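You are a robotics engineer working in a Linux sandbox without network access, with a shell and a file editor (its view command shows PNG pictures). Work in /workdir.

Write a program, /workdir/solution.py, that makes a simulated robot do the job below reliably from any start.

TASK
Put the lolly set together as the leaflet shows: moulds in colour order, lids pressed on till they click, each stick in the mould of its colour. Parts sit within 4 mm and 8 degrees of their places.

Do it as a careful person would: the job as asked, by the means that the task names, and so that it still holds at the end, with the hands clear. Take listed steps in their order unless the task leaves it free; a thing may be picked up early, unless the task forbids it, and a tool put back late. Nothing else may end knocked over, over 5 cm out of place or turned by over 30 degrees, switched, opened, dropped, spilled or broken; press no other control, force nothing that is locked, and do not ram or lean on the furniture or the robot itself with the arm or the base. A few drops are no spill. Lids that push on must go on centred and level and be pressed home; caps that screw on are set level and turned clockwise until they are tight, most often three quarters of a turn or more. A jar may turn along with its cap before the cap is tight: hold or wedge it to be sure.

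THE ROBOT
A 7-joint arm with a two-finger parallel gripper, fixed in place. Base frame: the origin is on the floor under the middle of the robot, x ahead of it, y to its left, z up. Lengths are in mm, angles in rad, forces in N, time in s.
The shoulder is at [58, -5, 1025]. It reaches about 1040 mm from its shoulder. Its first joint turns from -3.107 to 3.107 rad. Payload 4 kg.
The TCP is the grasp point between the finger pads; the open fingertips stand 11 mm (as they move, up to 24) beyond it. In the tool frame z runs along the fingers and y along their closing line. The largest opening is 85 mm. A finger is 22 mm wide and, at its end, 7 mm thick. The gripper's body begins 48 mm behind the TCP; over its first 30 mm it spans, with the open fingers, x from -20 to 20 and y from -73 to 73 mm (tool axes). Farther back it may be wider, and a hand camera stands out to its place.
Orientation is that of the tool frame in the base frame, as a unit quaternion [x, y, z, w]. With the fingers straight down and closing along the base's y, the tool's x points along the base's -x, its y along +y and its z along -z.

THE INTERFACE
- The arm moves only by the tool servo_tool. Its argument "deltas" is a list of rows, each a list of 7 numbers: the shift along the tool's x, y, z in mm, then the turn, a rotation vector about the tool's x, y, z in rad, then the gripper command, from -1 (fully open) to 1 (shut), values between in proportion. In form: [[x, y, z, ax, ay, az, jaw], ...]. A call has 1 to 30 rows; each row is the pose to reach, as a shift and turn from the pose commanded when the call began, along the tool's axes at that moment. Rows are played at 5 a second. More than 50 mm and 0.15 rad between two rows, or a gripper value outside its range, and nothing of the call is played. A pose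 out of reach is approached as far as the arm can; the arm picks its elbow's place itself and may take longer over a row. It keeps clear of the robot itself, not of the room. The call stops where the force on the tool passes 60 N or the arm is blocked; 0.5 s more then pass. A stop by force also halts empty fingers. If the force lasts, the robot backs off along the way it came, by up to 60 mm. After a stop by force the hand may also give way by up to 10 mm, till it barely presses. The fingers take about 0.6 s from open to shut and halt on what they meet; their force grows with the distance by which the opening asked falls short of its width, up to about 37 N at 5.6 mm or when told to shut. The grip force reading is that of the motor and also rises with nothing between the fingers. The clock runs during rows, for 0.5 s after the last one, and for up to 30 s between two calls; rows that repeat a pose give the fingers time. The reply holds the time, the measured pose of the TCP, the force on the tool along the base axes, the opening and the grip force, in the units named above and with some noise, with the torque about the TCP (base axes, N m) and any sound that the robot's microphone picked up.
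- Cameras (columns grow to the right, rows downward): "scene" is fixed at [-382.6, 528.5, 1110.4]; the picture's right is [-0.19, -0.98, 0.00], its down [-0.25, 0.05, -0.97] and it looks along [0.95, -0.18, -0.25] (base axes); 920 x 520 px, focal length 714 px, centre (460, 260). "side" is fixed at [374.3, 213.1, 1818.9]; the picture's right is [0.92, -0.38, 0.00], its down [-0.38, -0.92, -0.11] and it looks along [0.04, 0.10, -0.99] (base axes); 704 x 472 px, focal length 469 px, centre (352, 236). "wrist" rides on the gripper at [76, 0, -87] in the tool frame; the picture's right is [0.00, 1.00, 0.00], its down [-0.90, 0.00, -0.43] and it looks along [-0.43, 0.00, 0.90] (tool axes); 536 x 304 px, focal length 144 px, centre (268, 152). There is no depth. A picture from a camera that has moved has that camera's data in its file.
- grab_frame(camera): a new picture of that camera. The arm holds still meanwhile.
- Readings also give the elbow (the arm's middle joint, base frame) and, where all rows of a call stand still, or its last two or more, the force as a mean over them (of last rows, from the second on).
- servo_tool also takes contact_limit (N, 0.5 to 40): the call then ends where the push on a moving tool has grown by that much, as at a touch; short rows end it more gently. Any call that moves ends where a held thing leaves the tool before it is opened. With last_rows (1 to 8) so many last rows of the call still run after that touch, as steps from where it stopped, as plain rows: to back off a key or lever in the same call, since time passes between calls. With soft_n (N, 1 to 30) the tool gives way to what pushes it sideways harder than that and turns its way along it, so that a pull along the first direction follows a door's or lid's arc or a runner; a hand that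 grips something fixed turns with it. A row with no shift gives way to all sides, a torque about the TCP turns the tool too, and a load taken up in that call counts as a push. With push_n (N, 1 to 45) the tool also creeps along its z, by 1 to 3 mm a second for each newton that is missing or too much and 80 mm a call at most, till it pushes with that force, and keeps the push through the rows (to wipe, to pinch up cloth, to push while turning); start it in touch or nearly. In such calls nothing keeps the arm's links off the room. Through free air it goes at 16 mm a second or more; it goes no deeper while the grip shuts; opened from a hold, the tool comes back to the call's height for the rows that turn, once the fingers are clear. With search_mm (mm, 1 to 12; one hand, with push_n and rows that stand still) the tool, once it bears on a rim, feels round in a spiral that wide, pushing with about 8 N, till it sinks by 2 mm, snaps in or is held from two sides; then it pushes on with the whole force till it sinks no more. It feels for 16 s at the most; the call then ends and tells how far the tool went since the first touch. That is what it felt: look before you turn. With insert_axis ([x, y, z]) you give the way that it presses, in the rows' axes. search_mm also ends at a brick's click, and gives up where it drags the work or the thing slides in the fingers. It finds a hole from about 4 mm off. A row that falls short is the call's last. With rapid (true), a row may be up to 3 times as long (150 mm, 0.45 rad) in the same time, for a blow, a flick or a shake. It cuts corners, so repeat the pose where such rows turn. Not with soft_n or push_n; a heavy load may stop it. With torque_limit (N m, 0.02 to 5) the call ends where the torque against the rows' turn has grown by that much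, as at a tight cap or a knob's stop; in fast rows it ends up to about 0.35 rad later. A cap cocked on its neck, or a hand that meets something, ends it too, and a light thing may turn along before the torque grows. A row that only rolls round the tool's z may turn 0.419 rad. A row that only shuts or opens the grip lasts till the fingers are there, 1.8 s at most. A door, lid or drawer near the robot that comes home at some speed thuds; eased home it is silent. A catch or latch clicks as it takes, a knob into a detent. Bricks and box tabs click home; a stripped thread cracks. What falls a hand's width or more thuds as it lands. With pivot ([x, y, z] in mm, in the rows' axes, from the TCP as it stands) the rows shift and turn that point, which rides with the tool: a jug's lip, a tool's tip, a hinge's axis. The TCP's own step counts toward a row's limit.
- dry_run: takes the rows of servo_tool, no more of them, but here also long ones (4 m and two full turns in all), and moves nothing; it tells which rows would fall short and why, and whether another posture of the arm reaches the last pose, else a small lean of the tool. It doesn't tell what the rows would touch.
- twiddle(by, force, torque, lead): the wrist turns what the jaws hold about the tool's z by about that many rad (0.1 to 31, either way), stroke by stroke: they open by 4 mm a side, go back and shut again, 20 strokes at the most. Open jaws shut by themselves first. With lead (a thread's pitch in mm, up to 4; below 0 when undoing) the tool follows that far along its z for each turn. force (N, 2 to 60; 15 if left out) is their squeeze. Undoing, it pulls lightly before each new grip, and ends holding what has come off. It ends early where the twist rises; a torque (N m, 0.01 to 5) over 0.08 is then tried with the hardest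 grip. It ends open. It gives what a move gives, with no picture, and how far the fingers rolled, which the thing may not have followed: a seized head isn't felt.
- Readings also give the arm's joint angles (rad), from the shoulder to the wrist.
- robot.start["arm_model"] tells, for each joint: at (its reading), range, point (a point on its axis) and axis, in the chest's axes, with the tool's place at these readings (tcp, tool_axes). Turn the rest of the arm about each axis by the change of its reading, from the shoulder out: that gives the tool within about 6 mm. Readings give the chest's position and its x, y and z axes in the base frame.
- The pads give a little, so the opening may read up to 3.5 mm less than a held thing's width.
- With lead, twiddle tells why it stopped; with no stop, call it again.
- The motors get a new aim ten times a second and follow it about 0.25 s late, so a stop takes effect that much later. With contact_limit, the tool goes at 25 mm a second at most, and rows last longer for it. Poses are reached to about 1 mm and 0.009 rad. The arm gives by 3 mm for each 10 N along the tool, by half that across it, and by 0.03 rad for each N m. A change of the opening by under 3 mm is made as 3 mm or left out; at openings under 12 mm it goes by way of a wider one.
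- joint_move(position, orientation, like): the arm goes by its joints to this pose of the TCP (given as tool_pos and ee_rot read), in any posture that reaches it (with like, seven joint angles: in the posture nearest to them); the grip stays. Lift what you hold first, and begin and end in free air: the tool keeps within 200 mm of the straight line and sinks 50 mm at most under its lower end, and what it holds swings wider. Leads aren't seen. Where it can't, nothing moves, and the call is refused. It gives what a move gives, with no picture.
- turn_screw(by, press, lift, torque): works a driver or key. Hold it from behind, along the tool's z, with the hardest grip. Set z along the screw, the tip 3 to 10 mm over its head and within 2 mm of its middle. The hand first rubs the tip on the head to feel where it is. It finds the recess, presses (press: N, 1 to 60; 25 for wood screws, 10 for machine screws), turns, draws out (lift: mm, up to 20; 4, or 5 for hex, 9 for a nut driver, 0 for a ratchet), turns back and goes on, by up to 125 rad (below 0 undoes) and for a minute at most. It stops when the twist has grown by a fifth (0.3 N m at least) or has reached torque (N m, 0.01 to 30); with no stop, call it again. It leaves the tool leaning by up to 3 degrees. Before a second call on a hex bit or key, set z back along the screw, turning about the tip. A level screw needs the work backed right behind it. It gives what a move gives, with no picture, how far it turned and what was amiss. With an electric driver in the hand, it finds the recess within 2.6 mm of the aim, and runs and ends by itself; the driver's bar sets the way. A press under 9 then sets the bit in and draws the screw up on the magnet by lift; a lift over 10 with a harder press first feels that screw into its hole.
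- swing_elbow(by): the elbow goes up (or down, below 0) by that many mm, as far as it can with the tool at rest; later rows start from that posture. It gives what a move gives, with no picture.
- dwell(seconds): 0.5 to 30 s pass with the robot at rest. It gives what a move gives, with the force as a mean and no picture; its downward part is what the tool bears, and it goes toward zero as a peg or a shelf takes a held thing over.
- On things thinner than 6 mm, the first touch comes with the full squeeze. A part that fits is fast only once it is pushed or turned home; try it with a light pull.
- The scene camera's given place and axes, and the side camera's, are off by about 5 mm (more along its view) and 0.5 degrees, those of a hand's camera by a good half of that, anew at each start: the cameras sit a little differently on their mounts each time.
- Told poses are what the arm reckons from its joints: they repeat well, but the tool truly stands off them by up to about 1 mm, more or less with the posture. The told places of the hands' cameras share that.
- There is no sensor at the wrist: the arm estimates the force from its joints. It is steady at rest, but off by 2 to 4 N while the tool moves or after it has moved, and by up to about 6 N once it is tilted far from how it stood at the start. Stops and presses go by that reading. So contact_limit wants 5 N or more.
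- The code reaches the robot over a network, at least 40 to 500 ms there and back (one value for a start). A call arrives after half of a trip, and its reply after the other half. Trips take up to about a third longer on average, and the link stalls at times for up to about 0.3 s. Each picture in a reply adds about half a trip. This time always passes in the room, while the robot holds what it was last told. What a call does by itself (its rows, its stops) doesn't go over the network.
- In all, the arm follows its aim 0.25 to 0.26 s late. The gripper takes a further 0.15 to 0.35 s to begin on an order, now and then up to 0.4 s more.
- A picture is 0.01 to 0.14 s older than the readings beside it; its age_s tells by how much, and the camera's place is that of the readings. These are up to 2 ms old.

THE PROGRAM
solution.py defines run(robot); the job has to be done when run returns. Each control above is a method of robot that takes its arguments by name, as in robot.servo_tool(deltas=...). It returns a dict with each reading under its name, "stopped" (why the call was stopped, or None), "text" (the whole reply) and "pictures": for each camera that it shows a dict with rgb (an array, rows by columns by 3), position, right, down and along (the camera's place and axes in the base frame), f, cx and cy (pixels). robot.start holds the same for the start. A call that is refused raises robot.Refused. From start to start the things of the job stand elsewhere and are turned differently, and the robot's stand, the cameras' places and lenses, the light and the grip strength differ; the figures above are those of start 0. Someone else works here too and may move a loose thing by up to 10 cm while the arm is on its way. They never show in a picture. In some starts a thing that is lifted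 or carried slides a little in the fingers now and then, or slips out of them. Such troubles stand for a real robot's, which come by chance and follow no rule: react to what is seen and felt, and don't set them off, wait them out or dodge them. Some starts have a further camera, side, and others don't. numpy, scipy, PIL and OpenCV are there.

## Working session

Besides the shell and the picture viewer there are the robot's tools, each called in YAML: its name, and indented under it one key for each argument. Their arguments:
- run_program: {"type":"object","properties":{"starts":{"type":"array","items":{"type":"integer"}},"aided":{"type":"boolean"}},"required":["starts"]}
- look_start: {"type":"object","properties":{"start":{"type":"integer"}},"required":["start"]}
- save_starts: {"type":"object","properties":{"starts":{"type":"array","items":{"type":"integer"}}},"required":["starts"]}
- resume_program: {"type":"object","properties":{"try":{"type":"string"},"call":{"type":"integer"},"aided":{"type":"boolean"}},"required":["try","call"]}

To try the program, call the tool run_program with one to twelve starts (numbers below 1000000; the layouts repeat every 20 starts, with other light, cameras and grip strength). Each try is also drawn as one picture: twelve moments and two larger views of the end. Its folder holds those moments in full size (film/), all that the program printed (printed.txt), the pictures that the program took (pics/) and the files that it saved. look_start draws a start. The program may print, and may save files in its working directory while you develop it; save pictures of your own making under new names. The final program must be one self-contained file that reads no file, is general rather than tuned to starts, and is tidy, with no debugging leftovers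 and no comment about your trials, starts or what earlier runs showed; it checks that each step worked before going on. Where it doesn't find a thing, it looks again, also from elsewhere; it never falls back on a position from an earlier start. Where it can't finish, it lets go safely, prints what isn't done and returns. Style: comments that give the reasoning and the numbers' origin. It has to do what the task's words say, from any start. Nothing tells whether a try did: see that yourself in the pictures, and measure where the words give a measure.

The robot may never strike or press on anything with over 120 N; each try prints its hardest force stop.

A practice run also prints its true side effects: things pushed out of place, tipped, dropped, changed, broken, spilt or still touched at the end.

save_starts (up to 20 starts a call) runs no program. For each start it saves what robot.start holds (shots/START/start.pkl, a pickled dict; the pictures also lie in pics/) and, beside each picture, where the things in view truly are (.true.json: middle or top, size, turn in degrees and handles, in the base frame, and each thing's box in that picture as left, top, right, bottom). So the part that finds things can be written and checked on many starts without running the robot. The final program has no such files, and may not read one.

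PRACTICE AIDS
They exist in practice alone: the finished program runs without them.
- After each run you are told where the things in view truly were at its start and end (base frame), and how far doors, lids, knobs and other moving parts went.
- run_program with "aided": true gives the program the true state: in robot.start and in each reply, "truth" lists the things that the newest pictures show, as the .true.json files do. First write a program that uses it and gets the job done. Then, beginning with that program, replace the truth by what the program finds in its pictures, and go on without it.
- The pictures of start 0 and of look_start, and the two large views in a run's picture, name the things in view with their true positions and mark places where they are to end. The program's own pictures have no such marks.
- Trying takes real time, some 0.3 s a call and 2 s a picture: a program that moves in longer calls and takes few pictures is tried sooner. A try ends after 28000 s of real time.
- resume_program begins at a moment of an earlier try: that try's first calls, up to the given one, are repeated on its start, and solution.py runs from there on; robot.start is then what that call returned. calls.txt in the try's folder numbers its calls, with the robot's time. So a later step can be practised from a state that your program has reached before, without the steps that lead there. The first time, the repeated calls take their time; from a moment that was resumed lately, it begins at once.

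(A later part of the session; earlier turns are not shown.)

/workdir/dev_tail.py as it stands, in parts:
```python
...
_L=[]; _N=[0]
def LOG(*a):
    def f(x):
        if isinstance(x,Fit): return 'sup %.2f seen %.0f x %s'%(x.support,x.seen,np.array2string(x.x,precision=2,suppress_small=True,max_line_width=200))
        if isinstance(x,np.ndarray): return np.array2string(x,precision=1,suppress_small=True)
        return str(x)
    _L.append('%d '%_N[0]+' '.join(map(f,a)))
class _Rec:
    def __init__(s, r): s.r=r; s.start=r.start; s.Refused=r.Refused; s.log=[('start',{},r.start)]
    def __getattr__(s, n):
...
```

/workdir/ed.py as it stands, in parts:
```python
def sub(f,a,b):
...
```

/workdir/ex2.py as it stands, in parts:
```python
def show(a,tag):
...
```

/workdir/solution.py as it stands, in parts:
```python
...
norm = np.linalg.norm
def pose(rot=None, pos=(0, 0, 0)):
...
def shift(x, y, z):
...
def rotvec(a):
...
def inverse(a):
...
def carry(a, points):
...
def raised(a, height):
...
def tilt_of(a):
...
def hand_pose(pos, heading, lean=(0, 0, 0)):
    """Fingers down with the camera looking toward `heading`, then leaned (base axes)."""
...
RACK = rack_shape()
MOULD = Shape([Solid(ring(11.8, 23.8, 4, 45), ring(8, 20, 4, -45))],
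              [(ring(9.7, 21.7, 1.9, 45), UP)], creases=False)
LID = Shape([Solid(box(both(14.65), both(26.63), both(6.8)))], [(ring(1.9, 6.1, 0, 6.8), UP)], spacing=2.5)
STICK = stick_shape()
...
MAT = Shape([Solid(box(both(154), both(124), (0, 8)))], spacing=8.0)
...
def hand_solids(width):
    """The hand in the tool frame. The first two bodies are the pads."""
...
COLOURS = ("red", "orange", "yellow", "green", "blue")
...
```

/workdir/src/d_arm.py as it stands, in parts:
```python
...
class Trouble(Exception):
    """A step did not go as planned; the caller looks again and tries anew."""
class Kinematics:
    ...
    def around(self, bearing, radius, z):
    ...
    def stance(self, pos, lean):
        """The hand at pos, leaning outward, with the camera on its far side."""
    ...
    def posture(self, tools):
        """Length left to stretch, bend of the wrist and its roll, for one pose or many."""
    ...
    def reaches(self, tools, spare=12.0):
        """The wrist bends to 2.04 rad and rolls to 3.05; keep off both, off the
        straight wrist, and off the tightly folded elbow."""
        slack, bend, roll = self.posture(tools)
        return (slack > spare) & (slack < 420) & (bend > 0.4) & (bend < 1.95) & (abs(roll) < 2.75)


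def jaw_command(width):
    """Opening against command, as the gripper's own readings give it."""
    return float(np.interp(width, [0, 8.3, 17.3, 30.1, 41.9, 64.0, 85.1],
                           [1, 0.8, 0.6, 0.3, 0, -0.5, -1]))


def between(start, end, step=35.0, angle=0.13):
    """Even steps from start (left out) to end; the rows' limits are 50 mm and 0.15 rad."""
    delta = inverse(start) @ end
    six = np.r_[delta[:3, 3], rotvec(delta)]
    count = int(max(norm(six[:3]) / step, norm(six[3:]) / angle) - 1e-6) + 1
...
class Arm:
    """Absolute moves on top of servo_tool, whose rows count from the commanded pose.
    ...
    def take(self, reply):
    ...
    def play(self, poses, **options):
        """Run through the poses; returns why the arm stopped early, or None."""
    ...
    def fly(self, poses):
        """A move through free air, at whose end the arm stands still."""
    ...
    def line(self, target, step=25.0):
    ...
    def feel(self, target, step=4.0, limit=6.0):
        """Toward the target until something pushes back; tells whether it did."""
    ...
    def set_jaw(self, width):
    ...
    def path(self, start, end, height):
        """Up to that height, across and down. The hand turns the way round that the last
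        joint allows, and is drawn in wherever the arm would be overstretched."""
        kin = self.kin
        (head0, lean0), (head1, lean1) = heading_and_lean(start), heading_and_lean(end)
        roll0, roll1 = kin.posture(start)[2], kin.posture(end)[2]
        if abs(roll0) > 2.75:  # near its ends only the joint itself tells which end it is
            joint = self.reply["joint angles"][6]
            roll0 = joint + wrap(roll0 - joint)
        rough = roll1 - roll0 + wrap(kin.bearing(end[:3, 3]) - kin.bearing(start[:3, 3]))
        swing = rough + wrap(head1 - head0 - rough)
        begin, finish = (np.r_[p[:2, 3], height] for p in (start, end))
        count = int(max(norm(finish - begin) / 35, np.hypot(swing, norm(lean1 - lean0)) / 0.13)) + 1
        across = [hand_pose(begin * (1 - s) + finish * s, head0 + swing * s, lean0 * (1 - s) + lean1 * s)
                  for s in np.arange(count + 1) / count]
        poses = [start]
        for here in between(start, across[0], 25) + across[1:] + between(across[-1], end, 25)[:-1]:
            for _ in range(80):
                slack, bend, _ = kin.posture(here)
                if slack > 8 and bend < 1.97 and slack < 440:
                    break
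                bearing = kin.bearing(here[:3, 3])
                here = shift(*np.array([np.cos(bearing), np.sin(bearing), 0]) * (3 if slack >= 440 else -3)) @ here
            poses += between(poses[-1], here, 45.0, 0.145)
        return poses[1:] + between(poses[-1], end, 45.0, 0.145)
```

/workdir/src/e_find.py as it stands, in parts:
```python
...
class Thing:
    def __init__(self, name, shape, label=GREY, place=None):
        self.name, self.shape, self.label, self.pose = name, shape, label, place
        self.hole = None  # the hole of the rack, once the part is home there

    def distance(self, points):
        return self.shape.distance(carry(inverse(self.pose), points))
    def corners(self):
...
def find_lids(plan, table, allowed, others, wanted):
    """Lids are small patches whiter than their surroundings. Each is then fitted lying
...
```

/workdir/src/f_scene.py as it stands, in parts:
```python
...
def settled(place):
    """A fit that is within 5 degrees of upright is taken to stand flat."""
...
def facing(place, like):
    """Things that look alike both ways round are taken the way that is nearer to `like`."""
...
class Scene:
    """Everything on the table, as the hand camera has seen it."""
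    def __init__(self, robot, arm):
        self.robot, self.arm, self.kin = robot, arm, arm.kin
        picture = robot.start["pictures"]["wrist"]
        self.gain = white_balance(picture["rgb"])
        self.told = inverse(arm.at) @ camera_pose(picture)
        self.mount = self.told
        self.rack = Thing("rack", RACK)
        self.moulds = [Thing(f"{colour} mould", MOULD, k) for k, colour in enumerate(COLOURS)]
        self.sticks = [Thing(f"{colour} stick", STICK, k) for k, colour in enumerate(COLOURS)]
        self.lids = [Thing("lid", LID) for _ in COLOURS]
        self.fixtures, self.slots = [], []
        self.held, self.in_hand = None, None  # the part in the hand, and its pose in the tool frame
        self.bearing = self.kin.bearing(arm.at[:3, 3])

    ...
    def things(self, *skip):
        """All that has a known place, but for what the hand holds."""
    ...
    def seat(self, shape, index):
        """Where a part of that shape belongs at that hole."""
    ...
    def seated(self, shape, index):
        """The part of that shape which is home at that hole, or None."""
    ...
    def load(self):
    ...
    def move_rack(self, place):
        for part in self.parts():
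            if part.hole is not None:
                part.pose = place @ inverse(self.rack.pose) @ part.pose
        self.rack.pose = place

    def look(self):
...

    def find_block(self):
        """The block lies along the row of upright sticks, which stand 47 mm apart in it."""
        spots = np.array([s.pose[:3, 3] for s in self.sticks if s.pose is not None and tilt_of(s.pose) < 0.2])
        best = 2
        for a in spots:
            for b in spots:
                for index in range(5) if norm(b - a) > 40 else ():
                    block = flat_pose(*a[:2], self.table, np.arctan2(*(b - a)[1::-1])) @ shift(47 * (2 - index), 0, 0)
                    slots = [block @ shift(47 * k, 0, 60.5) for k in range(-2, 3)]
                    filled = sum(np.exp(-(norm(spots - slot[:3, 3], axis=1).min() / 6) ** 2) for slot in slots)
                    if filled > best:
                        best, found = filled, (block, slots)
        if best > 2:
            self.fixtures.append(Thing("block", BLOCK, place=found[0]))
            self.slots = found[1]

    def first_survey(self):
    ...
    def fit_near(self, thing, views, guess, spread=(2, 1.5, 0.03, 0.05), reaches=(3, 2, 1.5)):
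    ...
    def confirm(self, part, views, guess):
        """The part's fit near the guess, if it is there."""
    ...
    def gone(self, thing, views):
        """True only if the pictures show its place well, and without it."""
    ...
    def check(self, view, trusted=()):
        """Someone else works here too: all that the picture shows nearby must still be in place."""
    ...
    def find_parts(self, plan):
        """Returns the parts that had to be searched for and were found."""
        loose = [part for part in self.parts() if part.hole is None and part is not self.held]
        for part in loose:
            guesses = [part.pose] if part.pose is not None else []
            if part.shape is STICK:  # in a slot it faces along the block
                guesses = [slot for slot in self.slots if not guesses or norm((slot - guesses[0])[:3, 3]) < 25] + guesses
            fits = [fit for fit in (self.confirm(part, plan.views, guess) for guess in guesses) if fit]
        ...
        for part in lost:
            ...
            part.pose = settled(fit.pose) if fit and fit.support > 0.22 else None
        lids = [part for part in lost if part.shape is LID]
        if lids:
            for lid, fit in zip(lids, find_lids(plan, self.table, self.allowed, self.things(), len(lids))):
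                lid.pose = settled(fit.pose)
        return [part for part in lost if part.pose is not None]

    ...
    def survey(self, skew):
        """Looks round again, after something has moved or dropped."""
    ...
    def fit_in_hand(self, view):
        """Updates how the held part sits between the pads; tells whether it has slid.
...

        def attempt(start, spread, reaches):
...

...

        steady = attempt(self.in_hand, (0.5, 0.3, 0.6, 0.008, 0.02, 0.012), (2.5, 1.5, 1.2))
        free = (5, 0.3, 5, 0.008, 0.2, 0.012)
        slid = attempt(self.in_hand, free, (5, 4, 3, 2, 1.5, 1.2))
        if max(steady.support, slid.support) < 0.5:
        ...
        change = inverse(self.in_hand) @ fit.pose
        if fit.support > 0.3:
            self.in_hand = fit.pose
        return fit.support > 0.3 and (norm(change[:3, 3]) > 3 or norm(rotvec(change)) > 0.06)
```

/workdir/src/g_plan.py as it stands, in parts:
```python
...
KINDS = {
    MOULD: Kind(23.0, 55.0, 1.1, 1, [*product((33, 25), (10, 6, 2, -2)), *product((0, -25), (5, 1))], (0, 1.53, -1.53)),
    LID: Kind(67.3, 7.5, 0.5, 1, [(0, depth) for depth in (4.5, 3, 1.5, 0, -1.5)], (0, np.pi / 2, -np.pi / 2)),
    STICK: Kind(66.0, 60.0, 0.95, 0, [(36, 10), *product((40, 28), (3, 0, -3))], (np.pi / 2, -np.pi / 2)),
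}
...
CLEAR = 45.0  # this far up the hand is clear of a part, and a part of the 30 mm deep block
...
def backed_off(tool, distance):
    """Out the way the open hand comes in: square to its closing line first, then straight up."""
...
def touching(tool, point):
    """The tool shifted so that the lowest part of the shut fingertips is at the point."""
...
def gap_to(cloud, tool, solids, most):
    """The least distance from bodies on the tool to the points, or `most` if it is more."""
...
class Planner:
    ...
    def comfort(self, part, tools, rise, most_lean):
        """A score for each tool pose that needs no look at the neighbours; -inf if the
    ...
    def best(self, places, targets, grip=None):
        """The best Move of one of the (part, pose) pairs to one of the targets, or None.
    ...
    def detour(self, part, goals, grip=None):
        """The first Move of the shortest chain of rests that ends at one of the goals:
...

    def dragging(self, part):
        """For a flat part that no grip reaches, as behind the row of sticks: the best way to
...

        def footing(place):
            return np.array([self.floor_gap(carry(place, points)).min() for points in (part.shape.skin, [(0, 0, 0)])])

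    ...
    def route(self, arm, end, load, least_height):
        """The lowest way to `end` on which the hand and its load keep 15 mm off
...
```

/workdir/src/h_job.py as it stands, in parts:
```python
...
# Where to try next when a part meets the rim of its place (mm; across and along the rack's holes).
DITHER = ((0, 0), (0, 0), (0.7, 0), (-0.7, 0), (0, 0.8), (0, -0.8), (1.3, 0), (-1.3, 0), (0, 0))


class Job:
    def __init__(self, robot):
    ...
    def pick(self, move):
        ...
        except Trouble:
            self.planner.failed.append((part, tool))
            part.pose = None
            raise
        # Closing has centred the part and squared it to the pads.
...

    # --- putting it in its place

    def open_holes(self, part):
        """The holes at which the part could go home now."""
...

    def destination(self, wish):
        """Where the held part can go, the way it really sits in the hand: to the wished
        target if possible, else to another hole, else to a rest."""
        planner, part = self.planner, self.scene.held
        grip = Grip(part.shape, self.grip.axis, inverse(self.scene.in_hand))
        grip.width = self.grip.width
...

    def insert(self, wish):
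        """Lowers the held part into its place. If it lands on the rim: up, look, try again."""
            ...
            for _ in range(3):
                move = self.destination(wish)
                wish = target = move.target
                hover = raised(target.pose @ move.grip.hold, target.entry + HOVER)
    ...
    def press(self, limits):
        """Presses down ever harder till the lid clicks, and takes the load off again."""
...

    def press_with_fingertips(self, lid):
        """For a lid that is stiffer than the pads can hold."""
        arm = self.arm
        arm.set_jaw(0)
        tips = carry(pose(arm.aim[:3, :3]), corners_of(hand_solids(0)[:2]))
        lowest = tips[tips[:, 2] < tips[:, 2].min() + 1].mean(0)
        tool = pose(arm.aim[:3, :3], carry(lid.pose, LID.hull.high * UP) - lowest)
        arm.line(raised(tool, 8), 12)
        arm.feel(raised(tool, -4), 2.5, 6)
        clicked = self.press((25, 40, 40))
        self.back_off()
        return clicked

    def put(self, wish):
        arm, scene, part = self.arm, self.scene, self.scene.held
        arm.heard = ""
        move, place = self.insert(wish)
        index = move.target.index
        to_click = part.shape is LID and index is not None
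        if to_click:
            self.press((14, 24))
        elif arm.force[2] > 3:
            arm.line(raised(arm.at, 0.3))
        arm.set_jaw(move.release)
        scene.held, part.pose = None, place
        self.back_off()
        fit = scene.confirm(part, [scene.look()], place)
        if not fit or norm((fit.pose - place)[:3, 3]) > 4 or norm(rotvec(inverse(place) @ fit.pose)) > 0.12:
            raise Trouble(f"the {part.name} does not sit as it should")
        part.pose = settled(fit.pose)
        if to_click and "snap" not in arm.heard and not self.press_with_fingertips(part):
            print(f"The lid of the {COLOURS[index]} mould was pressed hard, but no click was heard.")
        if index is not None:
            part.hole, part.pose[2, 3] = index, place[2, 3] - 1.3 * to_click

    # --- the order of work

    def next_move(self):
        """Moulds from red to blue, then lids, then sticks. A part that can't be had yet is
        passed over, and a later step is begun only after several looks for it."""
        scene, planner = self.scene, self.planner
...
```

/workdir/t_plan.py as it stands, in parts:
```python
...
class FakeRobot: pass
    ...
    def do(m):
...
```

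```bash
cd /workdir && python - <<'E'
from ed import sub
# --- arm: drawn_in
sub('d_arm.py','''            for _ in range(80):
                slack, bend, _ = kin.posture(here)
                if slack > 8 and bend < 1.97 and slack < 440:
                    break
                bearing = kin.bearing(here[:3, 3])
                here = shift(*np.array([np.cos(bearing), np.sin(bearing), 0]) * (3 if slack >= 440 else -3)) @ here
            poses += between(poses[-1], here, 45.0, 0.145)
''','''            poses += between(poses[-1], kin.within_reach(here), 45.0, 0.145)
''')
sub('d_arm.py','''(abs(roll) < 2.75)

''','''(abs(roll) < 2.75)

    def within_reach(self, tool):
        """The pose, drawn in or pushed out as far as the arm needs it."""
        for _ in range(80):
            slack, bend, _ = self.posture(tool)
            if 8 < slack < 440 and bend < 1.97:
                break
            bearing = self.bearing(tool[:3, 3])
            tool = shift(*np.array([np.cos(bearing), np.sin(bearing), 0]) * (3 if slack >= 440 else -3)) @ tool
        return tool

''')
# --- planner: pressers
s=open('src/g_plan.py').read()
a=s.index('    def dragging(self'); b=s.index('        def footing(place):')
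s=s[:a]+'''    def pressers(self, part):
        """The best few (score, tool pose) with the shut fingertips on the middle of a flat part."""
        cloud = self.cloud(part)
        top = np.r_[carry(part.pose, part.shape.solids[0].middle)[:2], part.corners()[:, 2].max()]
        leans = [(0, 0, 0)] + [(lean * np.cos(toward), lean * np.sin(toward), 0) for lean, toward
                               in product((0.15, 0.3, 0.45, 0.6), np.arange(24) * np.pi / 12)]
        tools = np.array([touching(hand_pose(top, heading, lean), top)
                          for heading, lean in product(np.arange(16) * np.pi / 8, leans)])
        scores = self.comfort(part, tools, 25, 1.0)
        for k in np.flatnonzero(np.isfinite(scores)):
            gap = min(gap_to(cloud, raised(tools[k], up), hand_solids(0), 12.0) for up in (0, 25))
            scores[k] += gap / 4 if gap > 4 else -np.inf
        return [(scores[k], tools[k]) for k in np.argsort(-scores)[:12] if np.isfinite(scores[k])]

    def dragging(self, part):
        """For a flat part that no grip reaches, as behind the row of sticks: the best way to
        slide it into reach under the fingertips. Returns a Drag, or None."""
        scene, cloud, hand, tools = self.scene, self.cloud(part), hand_solids(0), self.pressers(part)
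        others = [thing for thing in scene.things(part) if thing.shape is not MAT]

'''+s[b:]
open('src/g_plan.py','w').write(s)

# --- scene
sub('f_scene.py','''        self.held, self.in_hand = None, None  # the part in the hand, and its pose in the tool frame
''','''        self.table = self.rim = None
        self.held, self.in_hand = None, None  # the part in the hand, and its pose in the tool frame
        self.as_taken, self.swing = None, 0.0  # that pose before any picture, and how far its tilt may be off
''')
sub('f_scene.py','''        steady = attempt(self.in_hand, (0.5, 0.3, 0.6, 0.008, 0.02, 0.012), (2.5, 1.5, 1.2))
        free = (5, 0.3, 5, 0.008, 0.2, 0.012)
''','''        steady = attempt(self.as_taken, (0.5, 0.3, 0.6, 0.008, self.swing, 0.012), (2.5, 1.5, 1.2))
        free = (5, 0.3, 5, 0.008, 0.2, 0.012)
''')
sub('f_scene.py','''        if fit.support > 0.3:
            self.in_hand = fit.pose
        return fit.support > 0.3 and (norm(change[:3, 3]) > 3 or norm(rotvec(change)) > 0.06)
''','''        if fit.support < 0.3:
            return False
        self.in_hand = fit.pose
        if fit is slid:
            self.as_taken, self.swing = fit.pose, 0.03
        return norm(change[:3, 3]) > 3 or norm(rotvec(change)) > 0.06
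''')
sub('f_scene.py','''        for part in self.parts():
            if part.hole is not None and self.gone(part, views):
                part.hole = None
''','''        for index, shape in product(range(5), (STICK, LID, MOULD)):
            # What bears a part that is in place is there too, though little of it may show.
            part, above = self.seated(shape, index), self.seated({MOULD: LID, LID: STICK}.get(shape), index)
            if part and not above and self.gone(part, views):
                part.hole = None
''')
sub('f_scene.py','''        lids = [part for part in lost if part.shape is LID]
        if lids:
            for lid, fit in zip(lids, find_lids(plan, self.table, self.allowed, self.things(), len(lids))):
                lid.pose = settled(fit.pose)
''','''        # A lid that has slipped may also lie on the rack's plate or on the moulds' rims.
        for floor, allowed in ((0, self.allowed), (59, self.over_rack), (93, self.over_rack)):
            lids = [part for part in lost if part.shape is LID and part.pose is None]
            if lids and (floor == 0 or self.seated(MOULD, 0)):
                for lid, fit in zip(lids, find_lids(plan, self.table + floor, allowed, self.things(), len(lids))):
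                    lid.pose = settled(fit.pose)
''')
sub('f_scene.py','''    def find_block(self):''','''    def over_rack(self, points):
        return RACK.hull.distance(carry(inverse(self.rack.pose), points) * [1, 1, 0]) < 8

    def find_block(self):''')

# --- job
s=open('src/h_job.py').read()
a=s.index('class Job:'); b=s.index('    # --- putting it in its place')
s=s[:a]+'''def sits(found, place):
    """The task allows 4 mm and 8 degrees; the pictures take up some of that."""
    return norm((found - place)[:3, 3]) < 3.5 and norm(rotvec(inverse(facing(place, found)) @ found)) < 0.12


class Job:
    def __init__(self, robot):
        self.robot, self.arm = robot, Arm(robot)
        self.scene = Scene(robot, self.arm)
        self.planner = Planner(self.scene)
        self.grip, self.wish = None, None  # how the part in the hand is held, and where it is meant to go
        self.surveys = 0
        self.searches = {shape: 0 for shape in KINDS}  # looks round for a part that could not be had
        self.fresh = False  # nothing has been touched since the last look round

    def travel(self, tool):
        """A load is carried low, so that it has not far to fall. The empty hand stays
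        above the height of a mould, in case one has been put in its way."""
        least = 0 if self.scene.held else self.scene.table + OVERHEAD
        self.arm.fly(self.planner.route(self.arm, tool, self.scene.load(), least))

    def back_off(self):
        bend, end = (backed_off(self.arm.aim, distance) for distance in (20, CLEAR))
        self.arm.fly(between(self.arm.aim, bend, 12) + between(bend, end, 20))

    def open_to(self, width):
        """Sets the empty fingers up where they have room for it."""
        low = self.scene.table + OVERHEAD - self.arm.aim[2, 3]
        if low > 5:
            self.travel(self.scene.kin.within_reach(raised(self.arm.aim, low)))
        self.arm.set_jaw(width)

    def withdraw(self):
        """Straight up from wherever the hand is, and to the middle, high above everything."""
        arm, scene = self.arm, self.scene
        height = scene.table + 280
        arm.play(between(arm.aim, backed_off(arm.aim, 20), 10))
        arm.fly(arm.path(arm.aim, scene.kin.stance(scene.kin.around(scene.bearing, 450, height), 0.3), height))

    def approach(self, part, hold, opening, distance):
        """Goes above the part and takes a close look; returns the tool's pose on it."""
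        scene = self.scene
        self.open_to(opening)
        self.travel(backed_off(part.pose @ hold, distance) if opening else raised(part.pose @ hold, distance))
        view, fresh, self.fresh = scene.look(), self.fresh, False
        if not fresh:
            scene.check(view, [part])
        fit = scene.confirm(part, [view], part.pose)
        if fit:
            part.pose = settled(fit.pose)
        elif scene.gone(part, [view]):
            self.planner.failed += [(part, part.pose @ hold)] * fresh
            part.pose = None
            raise Trouble(f"the {part.name} is not where it was")
        return part.pose @ hold

    # --- taking a part

    def pick(self, move):
        arm, scene, part, grip = self.arm, self.scene, move.part, move.grip
        tool = self.approach(part, grip.hold, move.opening, CLEAR)
        try:
            arm.line(backed_off(tool, 28), 12)
            arm.feel(backed_off(tool, 20), 5, 7)
            if arm.feel(tool, 5, 7):
                arm.line(raised(arm.at, 1.5))
                if norm((arm.at - tool)[:3, 3]) > 5:
                    raise Trouble(f"the fingers met something above the {part.name}")
            # Asking for 9 mm less gives the full squeeze, and tells an empty hand by its width.
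            arm.set_jaw(grip.width - 9)
            if abs(arm.width - grip.width) > 4:
                arm.set_jaw(move.opening)
                raise Trouble(f"the fingers missed the {part.name}")
        except Trouble:
            self.planner.failed.append((part, tool))
            part.pose = None
            raise
        # Closing has centred the part and squared it to the pads.
        off = (inverse(arm.at) @ tool)[:3, 3] * [1, 0, 1]
        scene.held, self.grip, self.wish = part, grip, move.target
        scene.in_hand = scene.as_taken = shift(*off) @ inverse(grip.hold)
        scene.swing = 0.04 if tilt_of(part.pose) > 0.01 else 0.02 if part.shape is STICK else 0.008
        self.back_off()

    def drag(self, plan):
        """Presses on the part with about 10 N and slides it along."""
        arm, scene, part = self.arm, self.scene, plan.part
        tool = self.approach(part, inverse(part.pose) @ plan.tool, 0, 25)
        self.planner.failed.append((part, tool))  # if it has to be done again, then another way
        arm.line(raised(tool, 9), 10)
        if not arm.feel(raised(tool, -12), 2.5, 6) or abs((arm.at - tool)[2, 3]) > 6:
            raise Trouble(f"the fingertips did not land on the {part.name}")
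        arm.play(between(arm.aim, raised(arm.at, -5), 2.5))
        LOG('drag', part.name, plan.stroke, arm.force, (arm.at - tool)[2, 3].round(1))
        start = arm.at
        arm.feel(shift(*plan.stroke) @ arm.aim, 5, 25)
        LOG('dragged', (arm.at - start)[:3, 3], arm.force)
        part.pose = shift(*(arm.at - start)[:2, 3], 0) @ part.pose
        arm.line(raised(arm.at, 25), 10)
        fit = scene.fit_near(part, [scene.look()], part.pose, (6, 1, 0.02, 0.3), (8, 6, 4, 3, 2, 1.5))
        LOG('after drag', part.name, 1, fit)
        part.pose = settled(fit.pose) if fit.support > 0.55 else None
        if part.pose is None:
            raise Trouble(f"the {part.name} did not follow the fingertips")

'''+s[b:]
s=s.replace('''

DITHER = ''','''

DITHER = ''')
s=s.replace("(1.3, 0), (-1.3, 0), (0, 0))\n","(1.3, 0), (-1.3, 0), (0, 0))\nOVERHEAD = 140.0  # at this height over the table the fingertips clear all loose parts\n")
s=s.replace("    def destination(self, wish):","    def destination(self):").replace("        planner, part = self.planner, self.scene.held\n        grip = Grip","        planner, part, wish = self.planner, self.scene.held, self.wish\n        grip = Grip")
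s=s.replace("    def insert(self, wish):","    def insert(self):").replace("move = self.destination(wish)\n                wish = target = move.target","move = self.destination()\n                self.wish = target = move.target")
s=s.replace('''        self.planner.failed.append((part, tool))
        raise Trouble(f"the {part.name} does not go in")''','''        self.planner.failed.append((part, tool))
        self.wish = None  # so it is put down and taken anew
        raise Trouble(f"the {part.name} does not go in")''')
a=s.index('    def press_with_fingertips')
s=s[:a]+'''    def press_with_fingertips(self, lid):
        """For a lid that is stiffer than the pads can hold, or that has dropped into its place."""
        arm, tools = self.arm, self.planner.pressers(lid)
        if not tools:
            raise Trouble("there is no room to press the lid")
        tool = tools[0][1]
        self.open_to(0)
        self.travel(raised(tool, 12))
        arm.heard = ""
        arm.feel(raised(tool, -4), 2.5, 6)
        lid.clicked = self.press((25, 40, 40))
        arm.line(raised(tool, 25), 12)

    def put(self):
        arm, scene, part = self.arm, self.scene, self.scene.held
        arm.heard = ""
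        move, place = self.insert()
        index = move.target.index
        if part.shape is LID and index is not None:
            part.clicked = self.press((14, 24))
        elif arm.force[2] > 3:
            arm.line(raised(arm.at, 0.3))
        arm.set_jaw(move.release)
        scene.held, part.pose = None, place
        self.back_off()
        fit = scene.confirm(part, [scene.look()], place)
        if fit:
            part.pose = settled(fit.pose)
        if not part.clicked and not (fit and (index is None or sits(fit.pose, place))):
            raise Trouble(f"the {part.name} does not sit as it should")
        if index is not None:
            self.count_home(part, index)

    def count_home(self, part, index):
        part.pose[2, 3] = self.scene.seat(part.shape, index)[2, 3]
        if part.shape is LID:
            if not part.clicked:
                self.press_with_fingertips(part)
            part.pose[2, 3] -= 1.3  # the click's travel
        part.hole = index

    # --- the order of work

    def step_for(self, parts):
        """The next Move or Drag for these parts of one kind, hole by hole; or None."""
        scene, planner = self.scene, self.planner
        astray = [part for part in parts if scene.over_rack(part.pose[:3, 3])]  # these are in the others' way
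        for group, index in product((astray, parts), range(5)):
            ready = [part for part in group if index in self.open_holes(part)]
            if ready:
                goals = planner.goals(ready[0].shape, index)
                detours = (planner.detour(part, goals) for part in ready)
                move = planner.best([(part, part.pose) for part in ready], goals) or next(filter(None, detours), None)
                if move:
                    return move
        drags = (planner.dragging(part) for part in parts if np.ptp(part.corners()[:, 2]) < 32)
        return next(filter(None, drags), None)

    def next_step(self):
        """Moulds from red to blue, then lids, then sticks. A later step of the leaflet is
        begun early only if a part can't be had even after three more looks round."""
        scene = self.scene
        for parts in (scene.moulds, scene.lids, scene.sticks):
            for part in parts:  # a part that has slipped just above its place may be in it
                for index in self.open_holes(part) if part.hole is None and part.pose is not None else ():
                    if sits(part.pose, scene.seat(part.shape, index)):
                        self.count_home(part, index)
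            waiting = [part for part in parts if part.hole is None and self.open_holes(part)]
            step = self.step_for([part for part in waiting if part.pose is not None])
            if step:
                return step
            if waiting and self.searches[waiting[0].shape] < 3:
                self.searches[waiting[0].shape] += 1
                raise Trouble(f"the {waiting[0].name} can't be {'found' if waiting[0].pose is None else 'taken'}")
        return None

    def look_round(self):
        """Gets clear of whatever was touched, and finds everything anew."""
        arm, scene = self.arm, self.scene
        if scene.rim is None:
            scene.first_survey()
        else:
            self.feel_load()
            self.withdraw()
            if scene.held:
                scene.fit_in_hand(scene.look())
            else:
                arm.set_jaw(85)
            self.surveys += 1
            scene.survey((0, 0.17, -0.17)[self.surveys % 3])
        self.fresh = True

    def feel_load(self):
        """Fingers that have lost their part shut by 9 mm more."""
        arm, scene = self.arm, self.scene
        arm.take(self.robot.dwell(seconds=1.0))
        if scene.held and abs(arm.width - self.grip.width) > 5:
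            print(f"The {scene.held.name} has slipped out of the fingers.")
            scene.held.pose, scene.held = None, None

    def work(self):
        """Ends when a fresh look round leaves nothing to do."""
        unsure = True
        for _ in range(60):  # fifteen parts, and plenty of room for detours and mishaps
            try:
                if unsure:
                    self.look_round()
                    unsure = False
                step = None if self.scene.held else self.next_step()
                if isinstance(step, Move):
                    self.pick(step)
                if self.scene.held:
                    self.put()
                elif step:
                    self.drag(step)
                elif self.fresh:
                    return
                else:
                    unsure = True
            except Exception as what:  # a Trouble, a refused call, or an odd picture that upset a fit
                print(f"Looking again: {what}.")
                LOG('trouble', what)
                unsure = True

    def let_go(self):
        """Sets down whatever is still held, and takes the hand clear."""
        arm, scene = self.arm, self.scene
        self.feel_load()
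        if scene.held:
            self.wish = None
            try:
                self.put()
            except Trouble:
                if scene.held:  # down where it is, till it bears on something
                    arm.feel(raised(arm.aim, scene.table - arm.aim[2, 3]))
                    arm.set_jaw(self.grip.width + 10)
        if scene.table is not None:
            self.withdraw()

    def report(self):
        left = [part.name for part in self.scene.parts() if part.hole is None]
        left += [f"click of the lid on the {COLOURS[lid.hole]} mould"
                 for lid in self.scene.lids if lid.hole is not None and not lid.clicked]
        print(f"Not done: {', '.join(left)}." if left else "The lolly set is put together.")


def run(robot):
    job = Job(robot)
    job.work()
    try:
        job.let_go()
    except (Trouble, robot.Refused) as what:
        print(f"The hand could not be taken clear: {what}.")
    job.report()
'''
open('src/h_job.py','w').write(s)
sub('e_find.py','''        self.hole = None  # the hole of the rack, once the part is home there
''','''        self.hole = None  # the hole of the rack, once the part is home there
        self.clicked = False
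''')
t=open('dev_tail.py').read()
t=t.replace("    _L.append('%d '%_N[0]+' '.join(map(f,a)))","    _L.append('%d '%_N[0]+' '.join(map(f,a)))\n    if a[0]=='trouble' and not isinstance(a[1],Trouble):\n        import traceback; _L.append(traceback.format_exc()); print(traceback.format_exc()[-600:])")
open('dev_tail.py','w').write(t)
E
cat src/*.py dev_tail.py > solution.py && python -c "import solution" && timeout 500 python t_plan.py 4 10
```

```text
4: | y0>0 y0>0 y0>0 y0>0 y0>0 | y0>0 y3>16 y0>0!12 y0>0 RAKE120(l26 s7.6) y4>4 | x4>4 x33>33 x0>0 x24>24 x9>9 6s
10: | y0>0 y0>0 [ y30>58 t0] y0>0 y0>0 y0>0 | y0>0 y0>0 y0>0 y4>4 RAKE60(l9 s8.8) y4>4 | x0>0 x4>4 x0>0 x0>0 x0>0 8s
```

run_program:
  starts: [10,4,17,19]
  aided: true

```text
start 10: the program ran to its end; ended at 1153 s after 683 calls; force stops 0; side effects: none; picture: runs/014_start10/film.png
truly, at the start (base frame, mm): lolly rack middle [470.0, 305.0, 773.0], turned -150.0 degrees; red lolly mould middle [217.0, 614.0, 793.0], turned -43.0 degrees; red lolly stick middle [644.0, 188.0, 800.0], turned -45.0 degrees; orange lolly mould middle [173.0, 431.0, 793.0], turned -43.0 degrees; orange lolly stick middle [743.0, 88.0, 800.0], turned -45.0 degrees; yellow lolly mould middle [414.0, 461.0, 751.0], turned 130.0 degrees; yellow lolly stick middle [610.0, 221.0, 800.0], turned -45.0 degrees; green lolly mould middle [301.0, 576.0, 793.0], turned -44.0 degrees; green lolly stick middle [711.0, 120.0, 800.0], turned -45.0 degrees; blue lolly mould middle [118.0, 545.0, 793.0], turned 164.0 degrees; blue lolly stick middle [677.0, 155.0, 800.0], turned -45.0 degrees; drip lid middle [518.0, 129.0, 755.0], turned -7.0 degrees; drip lid middle [615.0, 129.0, 755.0], turned -144.0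 degrees; drip lid middle [570.0, 11.0, 755.0], turned -22.0 degrees; drip lid middle [616.0, -45.0, 755.0], turned -103.0 degrees; drip lid middle [773.0, 114.0, 755.0], turned -135.0 degrees
truly, at the end (base frame, mm): lolly rack middle [470.0, 305.0, 773.0], turned -150.0 degrees; red lolly mould middle [559.0, 357.0, 796.0], turned -150.0 degrees; red lolly stick middle [644.0, 188.0, 800.0], turned -45.0 degrees; orange lolly mould middle [514.0, 330.0, 796.0], turned -150.0 degrees; orange lolly stick middle [743.0, 88.0, 800.0], turned -45.0 degrees; yellow lolly mould middle [470.0, 305.0, 796.0], turned -149.0 degrees; yellow lolly stick middle [610.0, 221.0, 800.0], turned -45.0 degrees; green lolly mould middle [301.0, 576.0, 793.0], turned -44.0 degrees; green lolly stick middle [711.0, 120.0, 800.0], turned -45.0 degrees; blue lolly mould middle [118.0, 545.0, 793.0], turned 164.0 degrees; blue lolly stick middle [677.0, 155.0, 800.0], turned -45.0 degrees; drip lid middle [518.0, 129.0, 755.0], turned -7.0 degrees; drip lid middle [615.0, 129.0, 755.0], turned -144.0 degrees; drip lid middle [570.0, 11.0, 755.0], turned -22.0 degrees; drip lid middle [616.0, -45.0, 755.0], turned -103.0 degrees; drip lid middle [773.0, 114.0, 755.0], turned -135.0 degrees
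 arm stopped on its way: out of reach.
Looking again: the arm stopped on its way: out of reach.
Looking again: the arm stopped on its way: out of reach.
Looking again: the arm stopped on its way: out of reach.
Looking again: the arm stopped on its way: out of reach.
Looking again: the arm stopped on its way: out of reach.
Looking again: the arm stopped on its way: out of reach.
Looking again: the arm stopped on its way: out of reach.
Looking again: the arm stopped on its way: out of reach.
Looking again: the arm stopped on its way: out of reach.
Looking again: the arm stopped on its way: out of reach.
Looking again: the arm stopped on its way: out of reach.
Looking again: the arm stopped on its way: out of reach.
Looking again: the arm stopped on its way: out of reach.
Looking again: the arm stopped on its way: out of reach.
Looking again: the arm stopped on its way: out of reach.
Looking again: the arm stopped on its way: out of reach.
Looking again: the arm stopped on its way: out of reach.
Looking again: the arm stopped on its way: out of reach.
Looking again: the arm stopped on its way: out of reach.
Looking again: the arm stopped on its way: out of reach.
Looking again: the arm stopped on its way: out of reach.
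Looking again: the arm stopped on its way: out of reach.
Looking again: the arm stopped on its way: out of reach.
Looking again: the arm stopped on its way: out of reach.
Looking again: the arm stopped on its way: out of reach.
Looking again: the arm stopped on its way: out of reach.
Looking again: the arm stopped on its way: out of reach.
Looking again: the arm stopped on its way: out of reach.
Looking again: the arm stopped on its way: out of reach.
Looking again: the arm stopped on its way: out of reach.
Looking again: the arm stopped on its way: out of reach.
Looking again: the arm stopped on its way: out of reach.
Looking again: the arm stopped on its way: out of reach.
Looking again: the arm stopped on its way: out of reach.
Looking again: the arm stopped on its way: out of reach.
Looking again: the arm stopped on its way: out of reach.
Looking again: the arm stopped on its way: out of reach.
Looking again: the arm stopped on its way: out of reach.
Looking again: the arm stopped on its way: out of reach.
Looking again: the arm stopped on its way: out of reach.
Looking again: the arm stopped on its way: out of reach.
Not done: green mould, blue mould, red stick, orange stick, yellow stick, green stick, blue stick, lid, lid, lid, lid, lid.

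start 4: the program ran to its end; ended at 2280 s after 1134 calls; force stops 0; side effects: lolly lid on the floor; picture: runs/014_start4/film.png
truly, at the start (base frame, mm): lolly rack middle [562.0, 245.0, 773.0], turned 44.0 degrees; red lolly mould middle [238.0, 368.0, 793.0], turned 174.0 degrees; red lolly stick middle [742.0, 78.0, 800.0], turned -42.0 degrees; orange lolly mould middle [177.0, 426.0, 793.0], turned 44.0 degrees; orange lolly stick middle [847.0, -16.0, 800.0], turned -42.0 degrees; yellow lolly mould middle [335.0, 286.0, 793.0], turned 51.0 degrees; yellow lolly stick middle [707.0, 109.0, 800.0], turned -42.0 degrees; green lolly mould middle [443.0, 442.0, 793.0], turned -35.0 degrees; green lolly stick middle [814.0, 14.0, 800.0], turned -42.0 degrees; blue lolly mould middle [305.0, 512.0, 793.0], turned -23.0 degrees; blue lolly stick middle [777.0, 47.0, 800.0], turned -42.0 degrees; drip lid middle [645.0, 72.0, 755.0], turned 49.0 degrees; drip lid middle [719.0, 36.0, 755.0], turned -130.0 degrees; drip lid middle [708.0, -98.0, 755.0], turned -115.0 degrees; drip lid middle [685.0, -150.0, 751.0], turned -128.0 degrees; drip lid middle [866.0, 30.0, 755.0], turned 47.0 degrees
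truly, at the end (base frame, mm): lolly rack middle [561.0, 247.0, 773.0], turned 45.0 degrees; red lolly mould middle [487.0, 174.0, 796.0], turned -135.0 degrees; red lolly stick middle [692.0, 106.0, 754.0], turned 39.0 degrees; orange lolly mould middle [525.0, 210.0, 796.0], turned 45.0 degrees; orange lolly stick middle [818.0, 83.0, 800.0], turned -30.0 degrees; yellow lolly mould middle [561.0, 246.0, 796.0], turned 44.0 degrees; yellow lolly stick middle [655.0, 179.0, 800.0], turned -30.0 degrees; green lolly mould middle [598.0, 283.0, 796.0], turned 45.0 degrees; green lolly stick middle [779.0, 106.0, 800.0], turned -30.0 degrees; blue lolly mould middle [635.0, 320.0, 796.0], turned 45.0 degrees; blue lolly stick middle [737.0, 132.0, 801.0], turned -30.0 degrees; drip lid middle [561.0, 246.0, 839.0], turned -136.0 degrees; drip lid middle [525.0, 210.0, 839.0], turned 45.0 degrees; drip lid middle [487.0, 174.0, 839.0], turned -135.0 degrees; drip lid middle [72.0, -308.0, 7.0], turned 140.0 degrees; drip lid middle [598.0, 283.0, 839.0], turned 45.0 degrees
w the fingertips.
Looking again: the lid can't be taken.
Looking again: the fingertips did not land on the lid.
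Looking again: the lid did not follow the fingertips.
Looking again: the lid can't be taken.
Looking again: the lid did not follow the fingertips.
Looking again: the lid can't be taken.
Looking again: the fingers missed the lid.
Looking again: the lid did not follow the fingertips.
Looking again: the lid is not where it was.
Looking again: the lid is not where it was.
Looking again: the red stick does not go in.
Looking again: the red stick does not go in.
Looking again: the red stick does not sit as it should.
Looking again: the fingers met something above the red stick.
Looking again: the arm stopped on its way: out of reach.
Looking again: the arm stopped on its way: out of reach.
Looking again: the arm stopped on its way: out of reach.
Looking again: the arm stopped on its way: out of reach.
Looking again: the arm stopped on its way: out of reach.
Looking again: the arm stopped on its way: out of reach.
Looking again: the arm stopped on its way: out of reach.
Looking again: the arm stopped on its way: out of reach.
Looking again: the arm stopped on its way: out of reach.
Looking again: the arm stopped on its way: out of reach.
Looking again: the arm stopped on its way: out of reach.
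Looking again: the arm stopped on its way: out of reach.
Looking again: the arm stopped on its way: out of reach.
Looking again: the arm stopped on its way: out of reach.
Looking again: the arm stopped on its way: out of reach.
Looking again: the arm stopped on its way: out of reach.
Looking again: the arm stopped on its way: out of reach.
Looking again: the arm stopped on its way: out of reach.
Looking again: the arm stopped on its way: out of reach.
Looking again: the arm stopped on its way: out of reach.
Looking again: the arm stopped on its way: out of reach.
Looking again: the arm stopped on its way: out of reach.
Looking again: the arm stopped on its way: out of reach.
Looking again: the arm stopped on its way: out of reach.
Looking again: the arm stopped on its way: out of reach.
Looking again: the arm stopped on its way: out of reach.
Looking again: the arm stopped on its way: out of reach.
Looking again: the arm stopped on its way: out of reach.
Looking again: the arm stopped on its way: out of reach.
The hand could not be taken clear: the arm stopped on its way: out of reach.
Not done: red stick, orange stick, yellow stick, green stick, blue stick, lid.

start 17: the program ran to its end; ended at 813 s after 493 calls; force stops 0; side effects: none; picture: runs/014_start17/film.png
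truly, at the start (base frame, mm): lolly rack middle [447.0, 274.0, 773.0], turned -148.0 degrees; red lolly mould middle [312.0, 448.0, 793.0], turned 31.0 degrees; red lolly stick middle [643.0, 127.0, 800.0], turned -46.0 degrees; orange lolly mould middle [358.0, 485.0, 793.0], turned 60.0 degrees; orange lolly stick middle [741.0, 25.0, 800.0], turned -46.0 degrees; yellow lolly mould middle [277.0, 239.0, 751.0], turned 115.0 degrees; yellow lolly stick middle [611.0, 160.0, 800.0], turned -46.0 degrees; green lolly mould middle [192.0, 391.0, 793.0], turned -90.0 degrees; green lolly stick middle [710.0, 58.0, 800.0], turned -46.0 degrees; blue lolly mould middle [92.0, 464.0, 793.0], turned 4.0 degrees; blue lolly stick middle [676.0, 93.0, 800.0], turned -46.0 degrees; drip lid middle [456.0, 32.0, 754.0], turned -90.0 degrees; drip lid middle [634.0, -71.0, 755.0], turned 35.0 degrees; drip lid middle [540.0, -57.0, 754.0], turned 10.0 degrees; drip lid middle [661.0, 36.0, 755.0], turned 34.0 degrees; drip lid middle [589.0, -112.0, 753.0], turned 21.0 degrees
truly, at the end (base frame, mm): lolly rack middle [448.0, 274.0, 773.0], turned -148.0 degrees; red lolly mould middle [535.0, 328.0, 796.0], turned 32.0 degrees; red lolly stick middle [535.0, 328.0, 839.0], turned 32.0 degrees; orange lolly mould middle [492.0, 301.0, 796.0], turned 32.0 degrees; orange lolly stick middle [491.0, 301.0, 839.0], turned 32.0 degrees; yellow lolly mould middle [448.0, 274.0, 796.0], turned 32.0 degrees; yellow lolly stick middle [448.0, 274.0, 839.0], turned 32.0 degrees; green lolly mould middle [403.0, 245.0, 796.0], turned -148.0 degrees; green lolly stick middle [403.0, 245.0, 839.0], turned 32.0 degrees; blue lolly mould middle [359.0, 218.0, 796.0], turned 32.0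 degrees; blue lolly stick middle [359.0, 218.0, 839.0], turned 32.0 degrees; drip lid middle [359.0, 218.0, 839.0], turned -148.0 degrees; drip lid middle [535.0, 328.0, 839.0], turned 32.0 degrees; drip lid middle [448.0, 274.0, 839.0], turned 32.0 degrees; drip lid middle [492.0, 301.0, 839.0], turned -148.0 degrees; drip lid middle [403.0, 245.0, 839.0], turned 32.0 degrees
Looking again: the green stick does not go in.
Looking again: the green stick does not sit as it should.
The lolly set is put together.

start 19: the program ran to its end; ended at 3749 s after 1678 calls; force stops 0; side effects: none; picture: runs/014_start19/film.png
truly, at the start (base frame, mm): lolly rack middle [546.0, 308.0, 773.0], turned 30.0 degrees; red lolly mould middle [350.0, 610.0, 793.0], turned 4.0 degrees; red lolly stick middle [714.0, 188.0, 800.0], turned -45.0 degrees; orange lolly mould middle [436.0, 573.0, 793.0], turned 152.0 degrees; orange lolly stick middle [814.0, 88.0, 800.0], turned -45.0 degrees; yellow lolly mould middle [386.0, 349.0, 751.0], turned -5.0 degrees; yellow lolly stick middle [681.0, 221.0, 800.0], turned -45.0 degrees; green lolly mould middle [172.0, 544.0, 793.0], turned -71.0 degrees; green lolly stick middle [782.0, 120.0, 800.0], turned -45.0 degrees; blue lolly mould middle [257.0, 411.0, 793.0], turned -58.0 degrees; blue lolly stick middle [748.0, 155.0, 800.0], turned -45.0 degrees; drip lid middle [577.0, 164.0, 754.0], turned 96.0 degrees; drip lid middle [663.0, -20.0, 755.0], turned 83.0 degrees; drip lid middle [678.0, 132.0, 755.0], turned 0.0 degrees; drip lid middle [718.0, 70.0, 755.0], turned 43.0 degrees; drip lid middle [858.0, 124.0, 755.0], turned -146.0 degrees
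truly, at the end (base frame, mm): lolly rack middle [544.0, 311.0, 773.0], turned 32.0 degrees; red lolly mould middle [456.0, 255.0, 796.0], turned 31.0 degrees; red lolly stick middle [456.0, 256.0, 839.0], turned 31.0 degrees; orange lolly mould middle [500.0, 283.0, 796.0], turned -148.0 degrees; orange lolly stick middle [500.0, 283.0, 839.0], turned 32.0 degrees; yellow lolly mould middle [543.0, 310.0, 796.0], turned 32.0 degrees; yellow lolly stick middle [543.0, 310.0, 839.0], turned 31.0 degrees; green lolly mould middle [588.0, 337.0, 796.0], turned -148.0 degrees; green lolly stick middle [588.0, 337.0, 839.0], turned 32.0 degrees; blue lolly mould middle [632.0, 365.0, 796.0], turned -148.0 degrees; blue lolly stick middle [632.0, 365.0, 839.0], turned 32.0 degrees; drip lid middle [500.0, 283.0, 839.0], turned -148.0 degrees; drip lid middle [456.0, 255.0, 839.0], turned 31.0 degrees; drip lid middle [543.0, 310.0, 839.0], turned 32.0 degrees; drip lid middle [588.0, 337.0, 839.0], turned -148.0 degrees; drip lid middle [632.0, 365.0, 839.0], turned -148.0 degrees
Looking again: the lid did not follow the fingertips.
Looking again: the lid did not follow the fingertips.
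Looking again: the lid did not follow the fingertips.
Looking again: the lid did not follow the fingertips.
Looking again: the lid did not follow the fingertips.
Looking again: the lid did not follow the fingertips.
Looking again: the lid did not follow the fingertips.
Looking again: the fingertips did not land on the lid.
Looking again: the fingertips did not land on the lid.
Looking again: the lid did not follow the fingertips.
Looking again: the lid did not follow the fingertips.
Looking again: the fingers met something above the lid.
Looking again: the fingers met something above the lid.
Looking again: the fingers met something above the lid.
Looking again: the fingers met something above the lid.
Looking again: the fingers met something above the lid.
Looking again: the fingers met something above the lid.
Looking again: the fingers met something above the lid.
Looking again: the fingers met something above the lid.
Looking again: the fingers met something above the lid.
Looking again: the fingers met something above the lid.
Looking again: the fingers met something above the lid.
Looking again: the fingers met something above the lid.
Looking again: the fingers met something above the lid.
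Looking again: the fingers met something above the lid.
Looking again: the fingers met something above the lid.
Looking again: the fingers met something above the lid.
Looking again: the fingers met something above the lid.
Looking again: the fingers met something above the lid.
Looking again: the fingers met something above the lid.
Looking again: the fingers met something above the lid.
Looking again: the fingers met something above the lid.
Looking again: the fingers met something above the lid.
Looking again: the fingers met something above the lid.
Looking again: the fingers met something above the lid.
Looking again: the fingers met something above the lid.
Looking again: the fingers met something above the lid.
The lolly set is put together.
```

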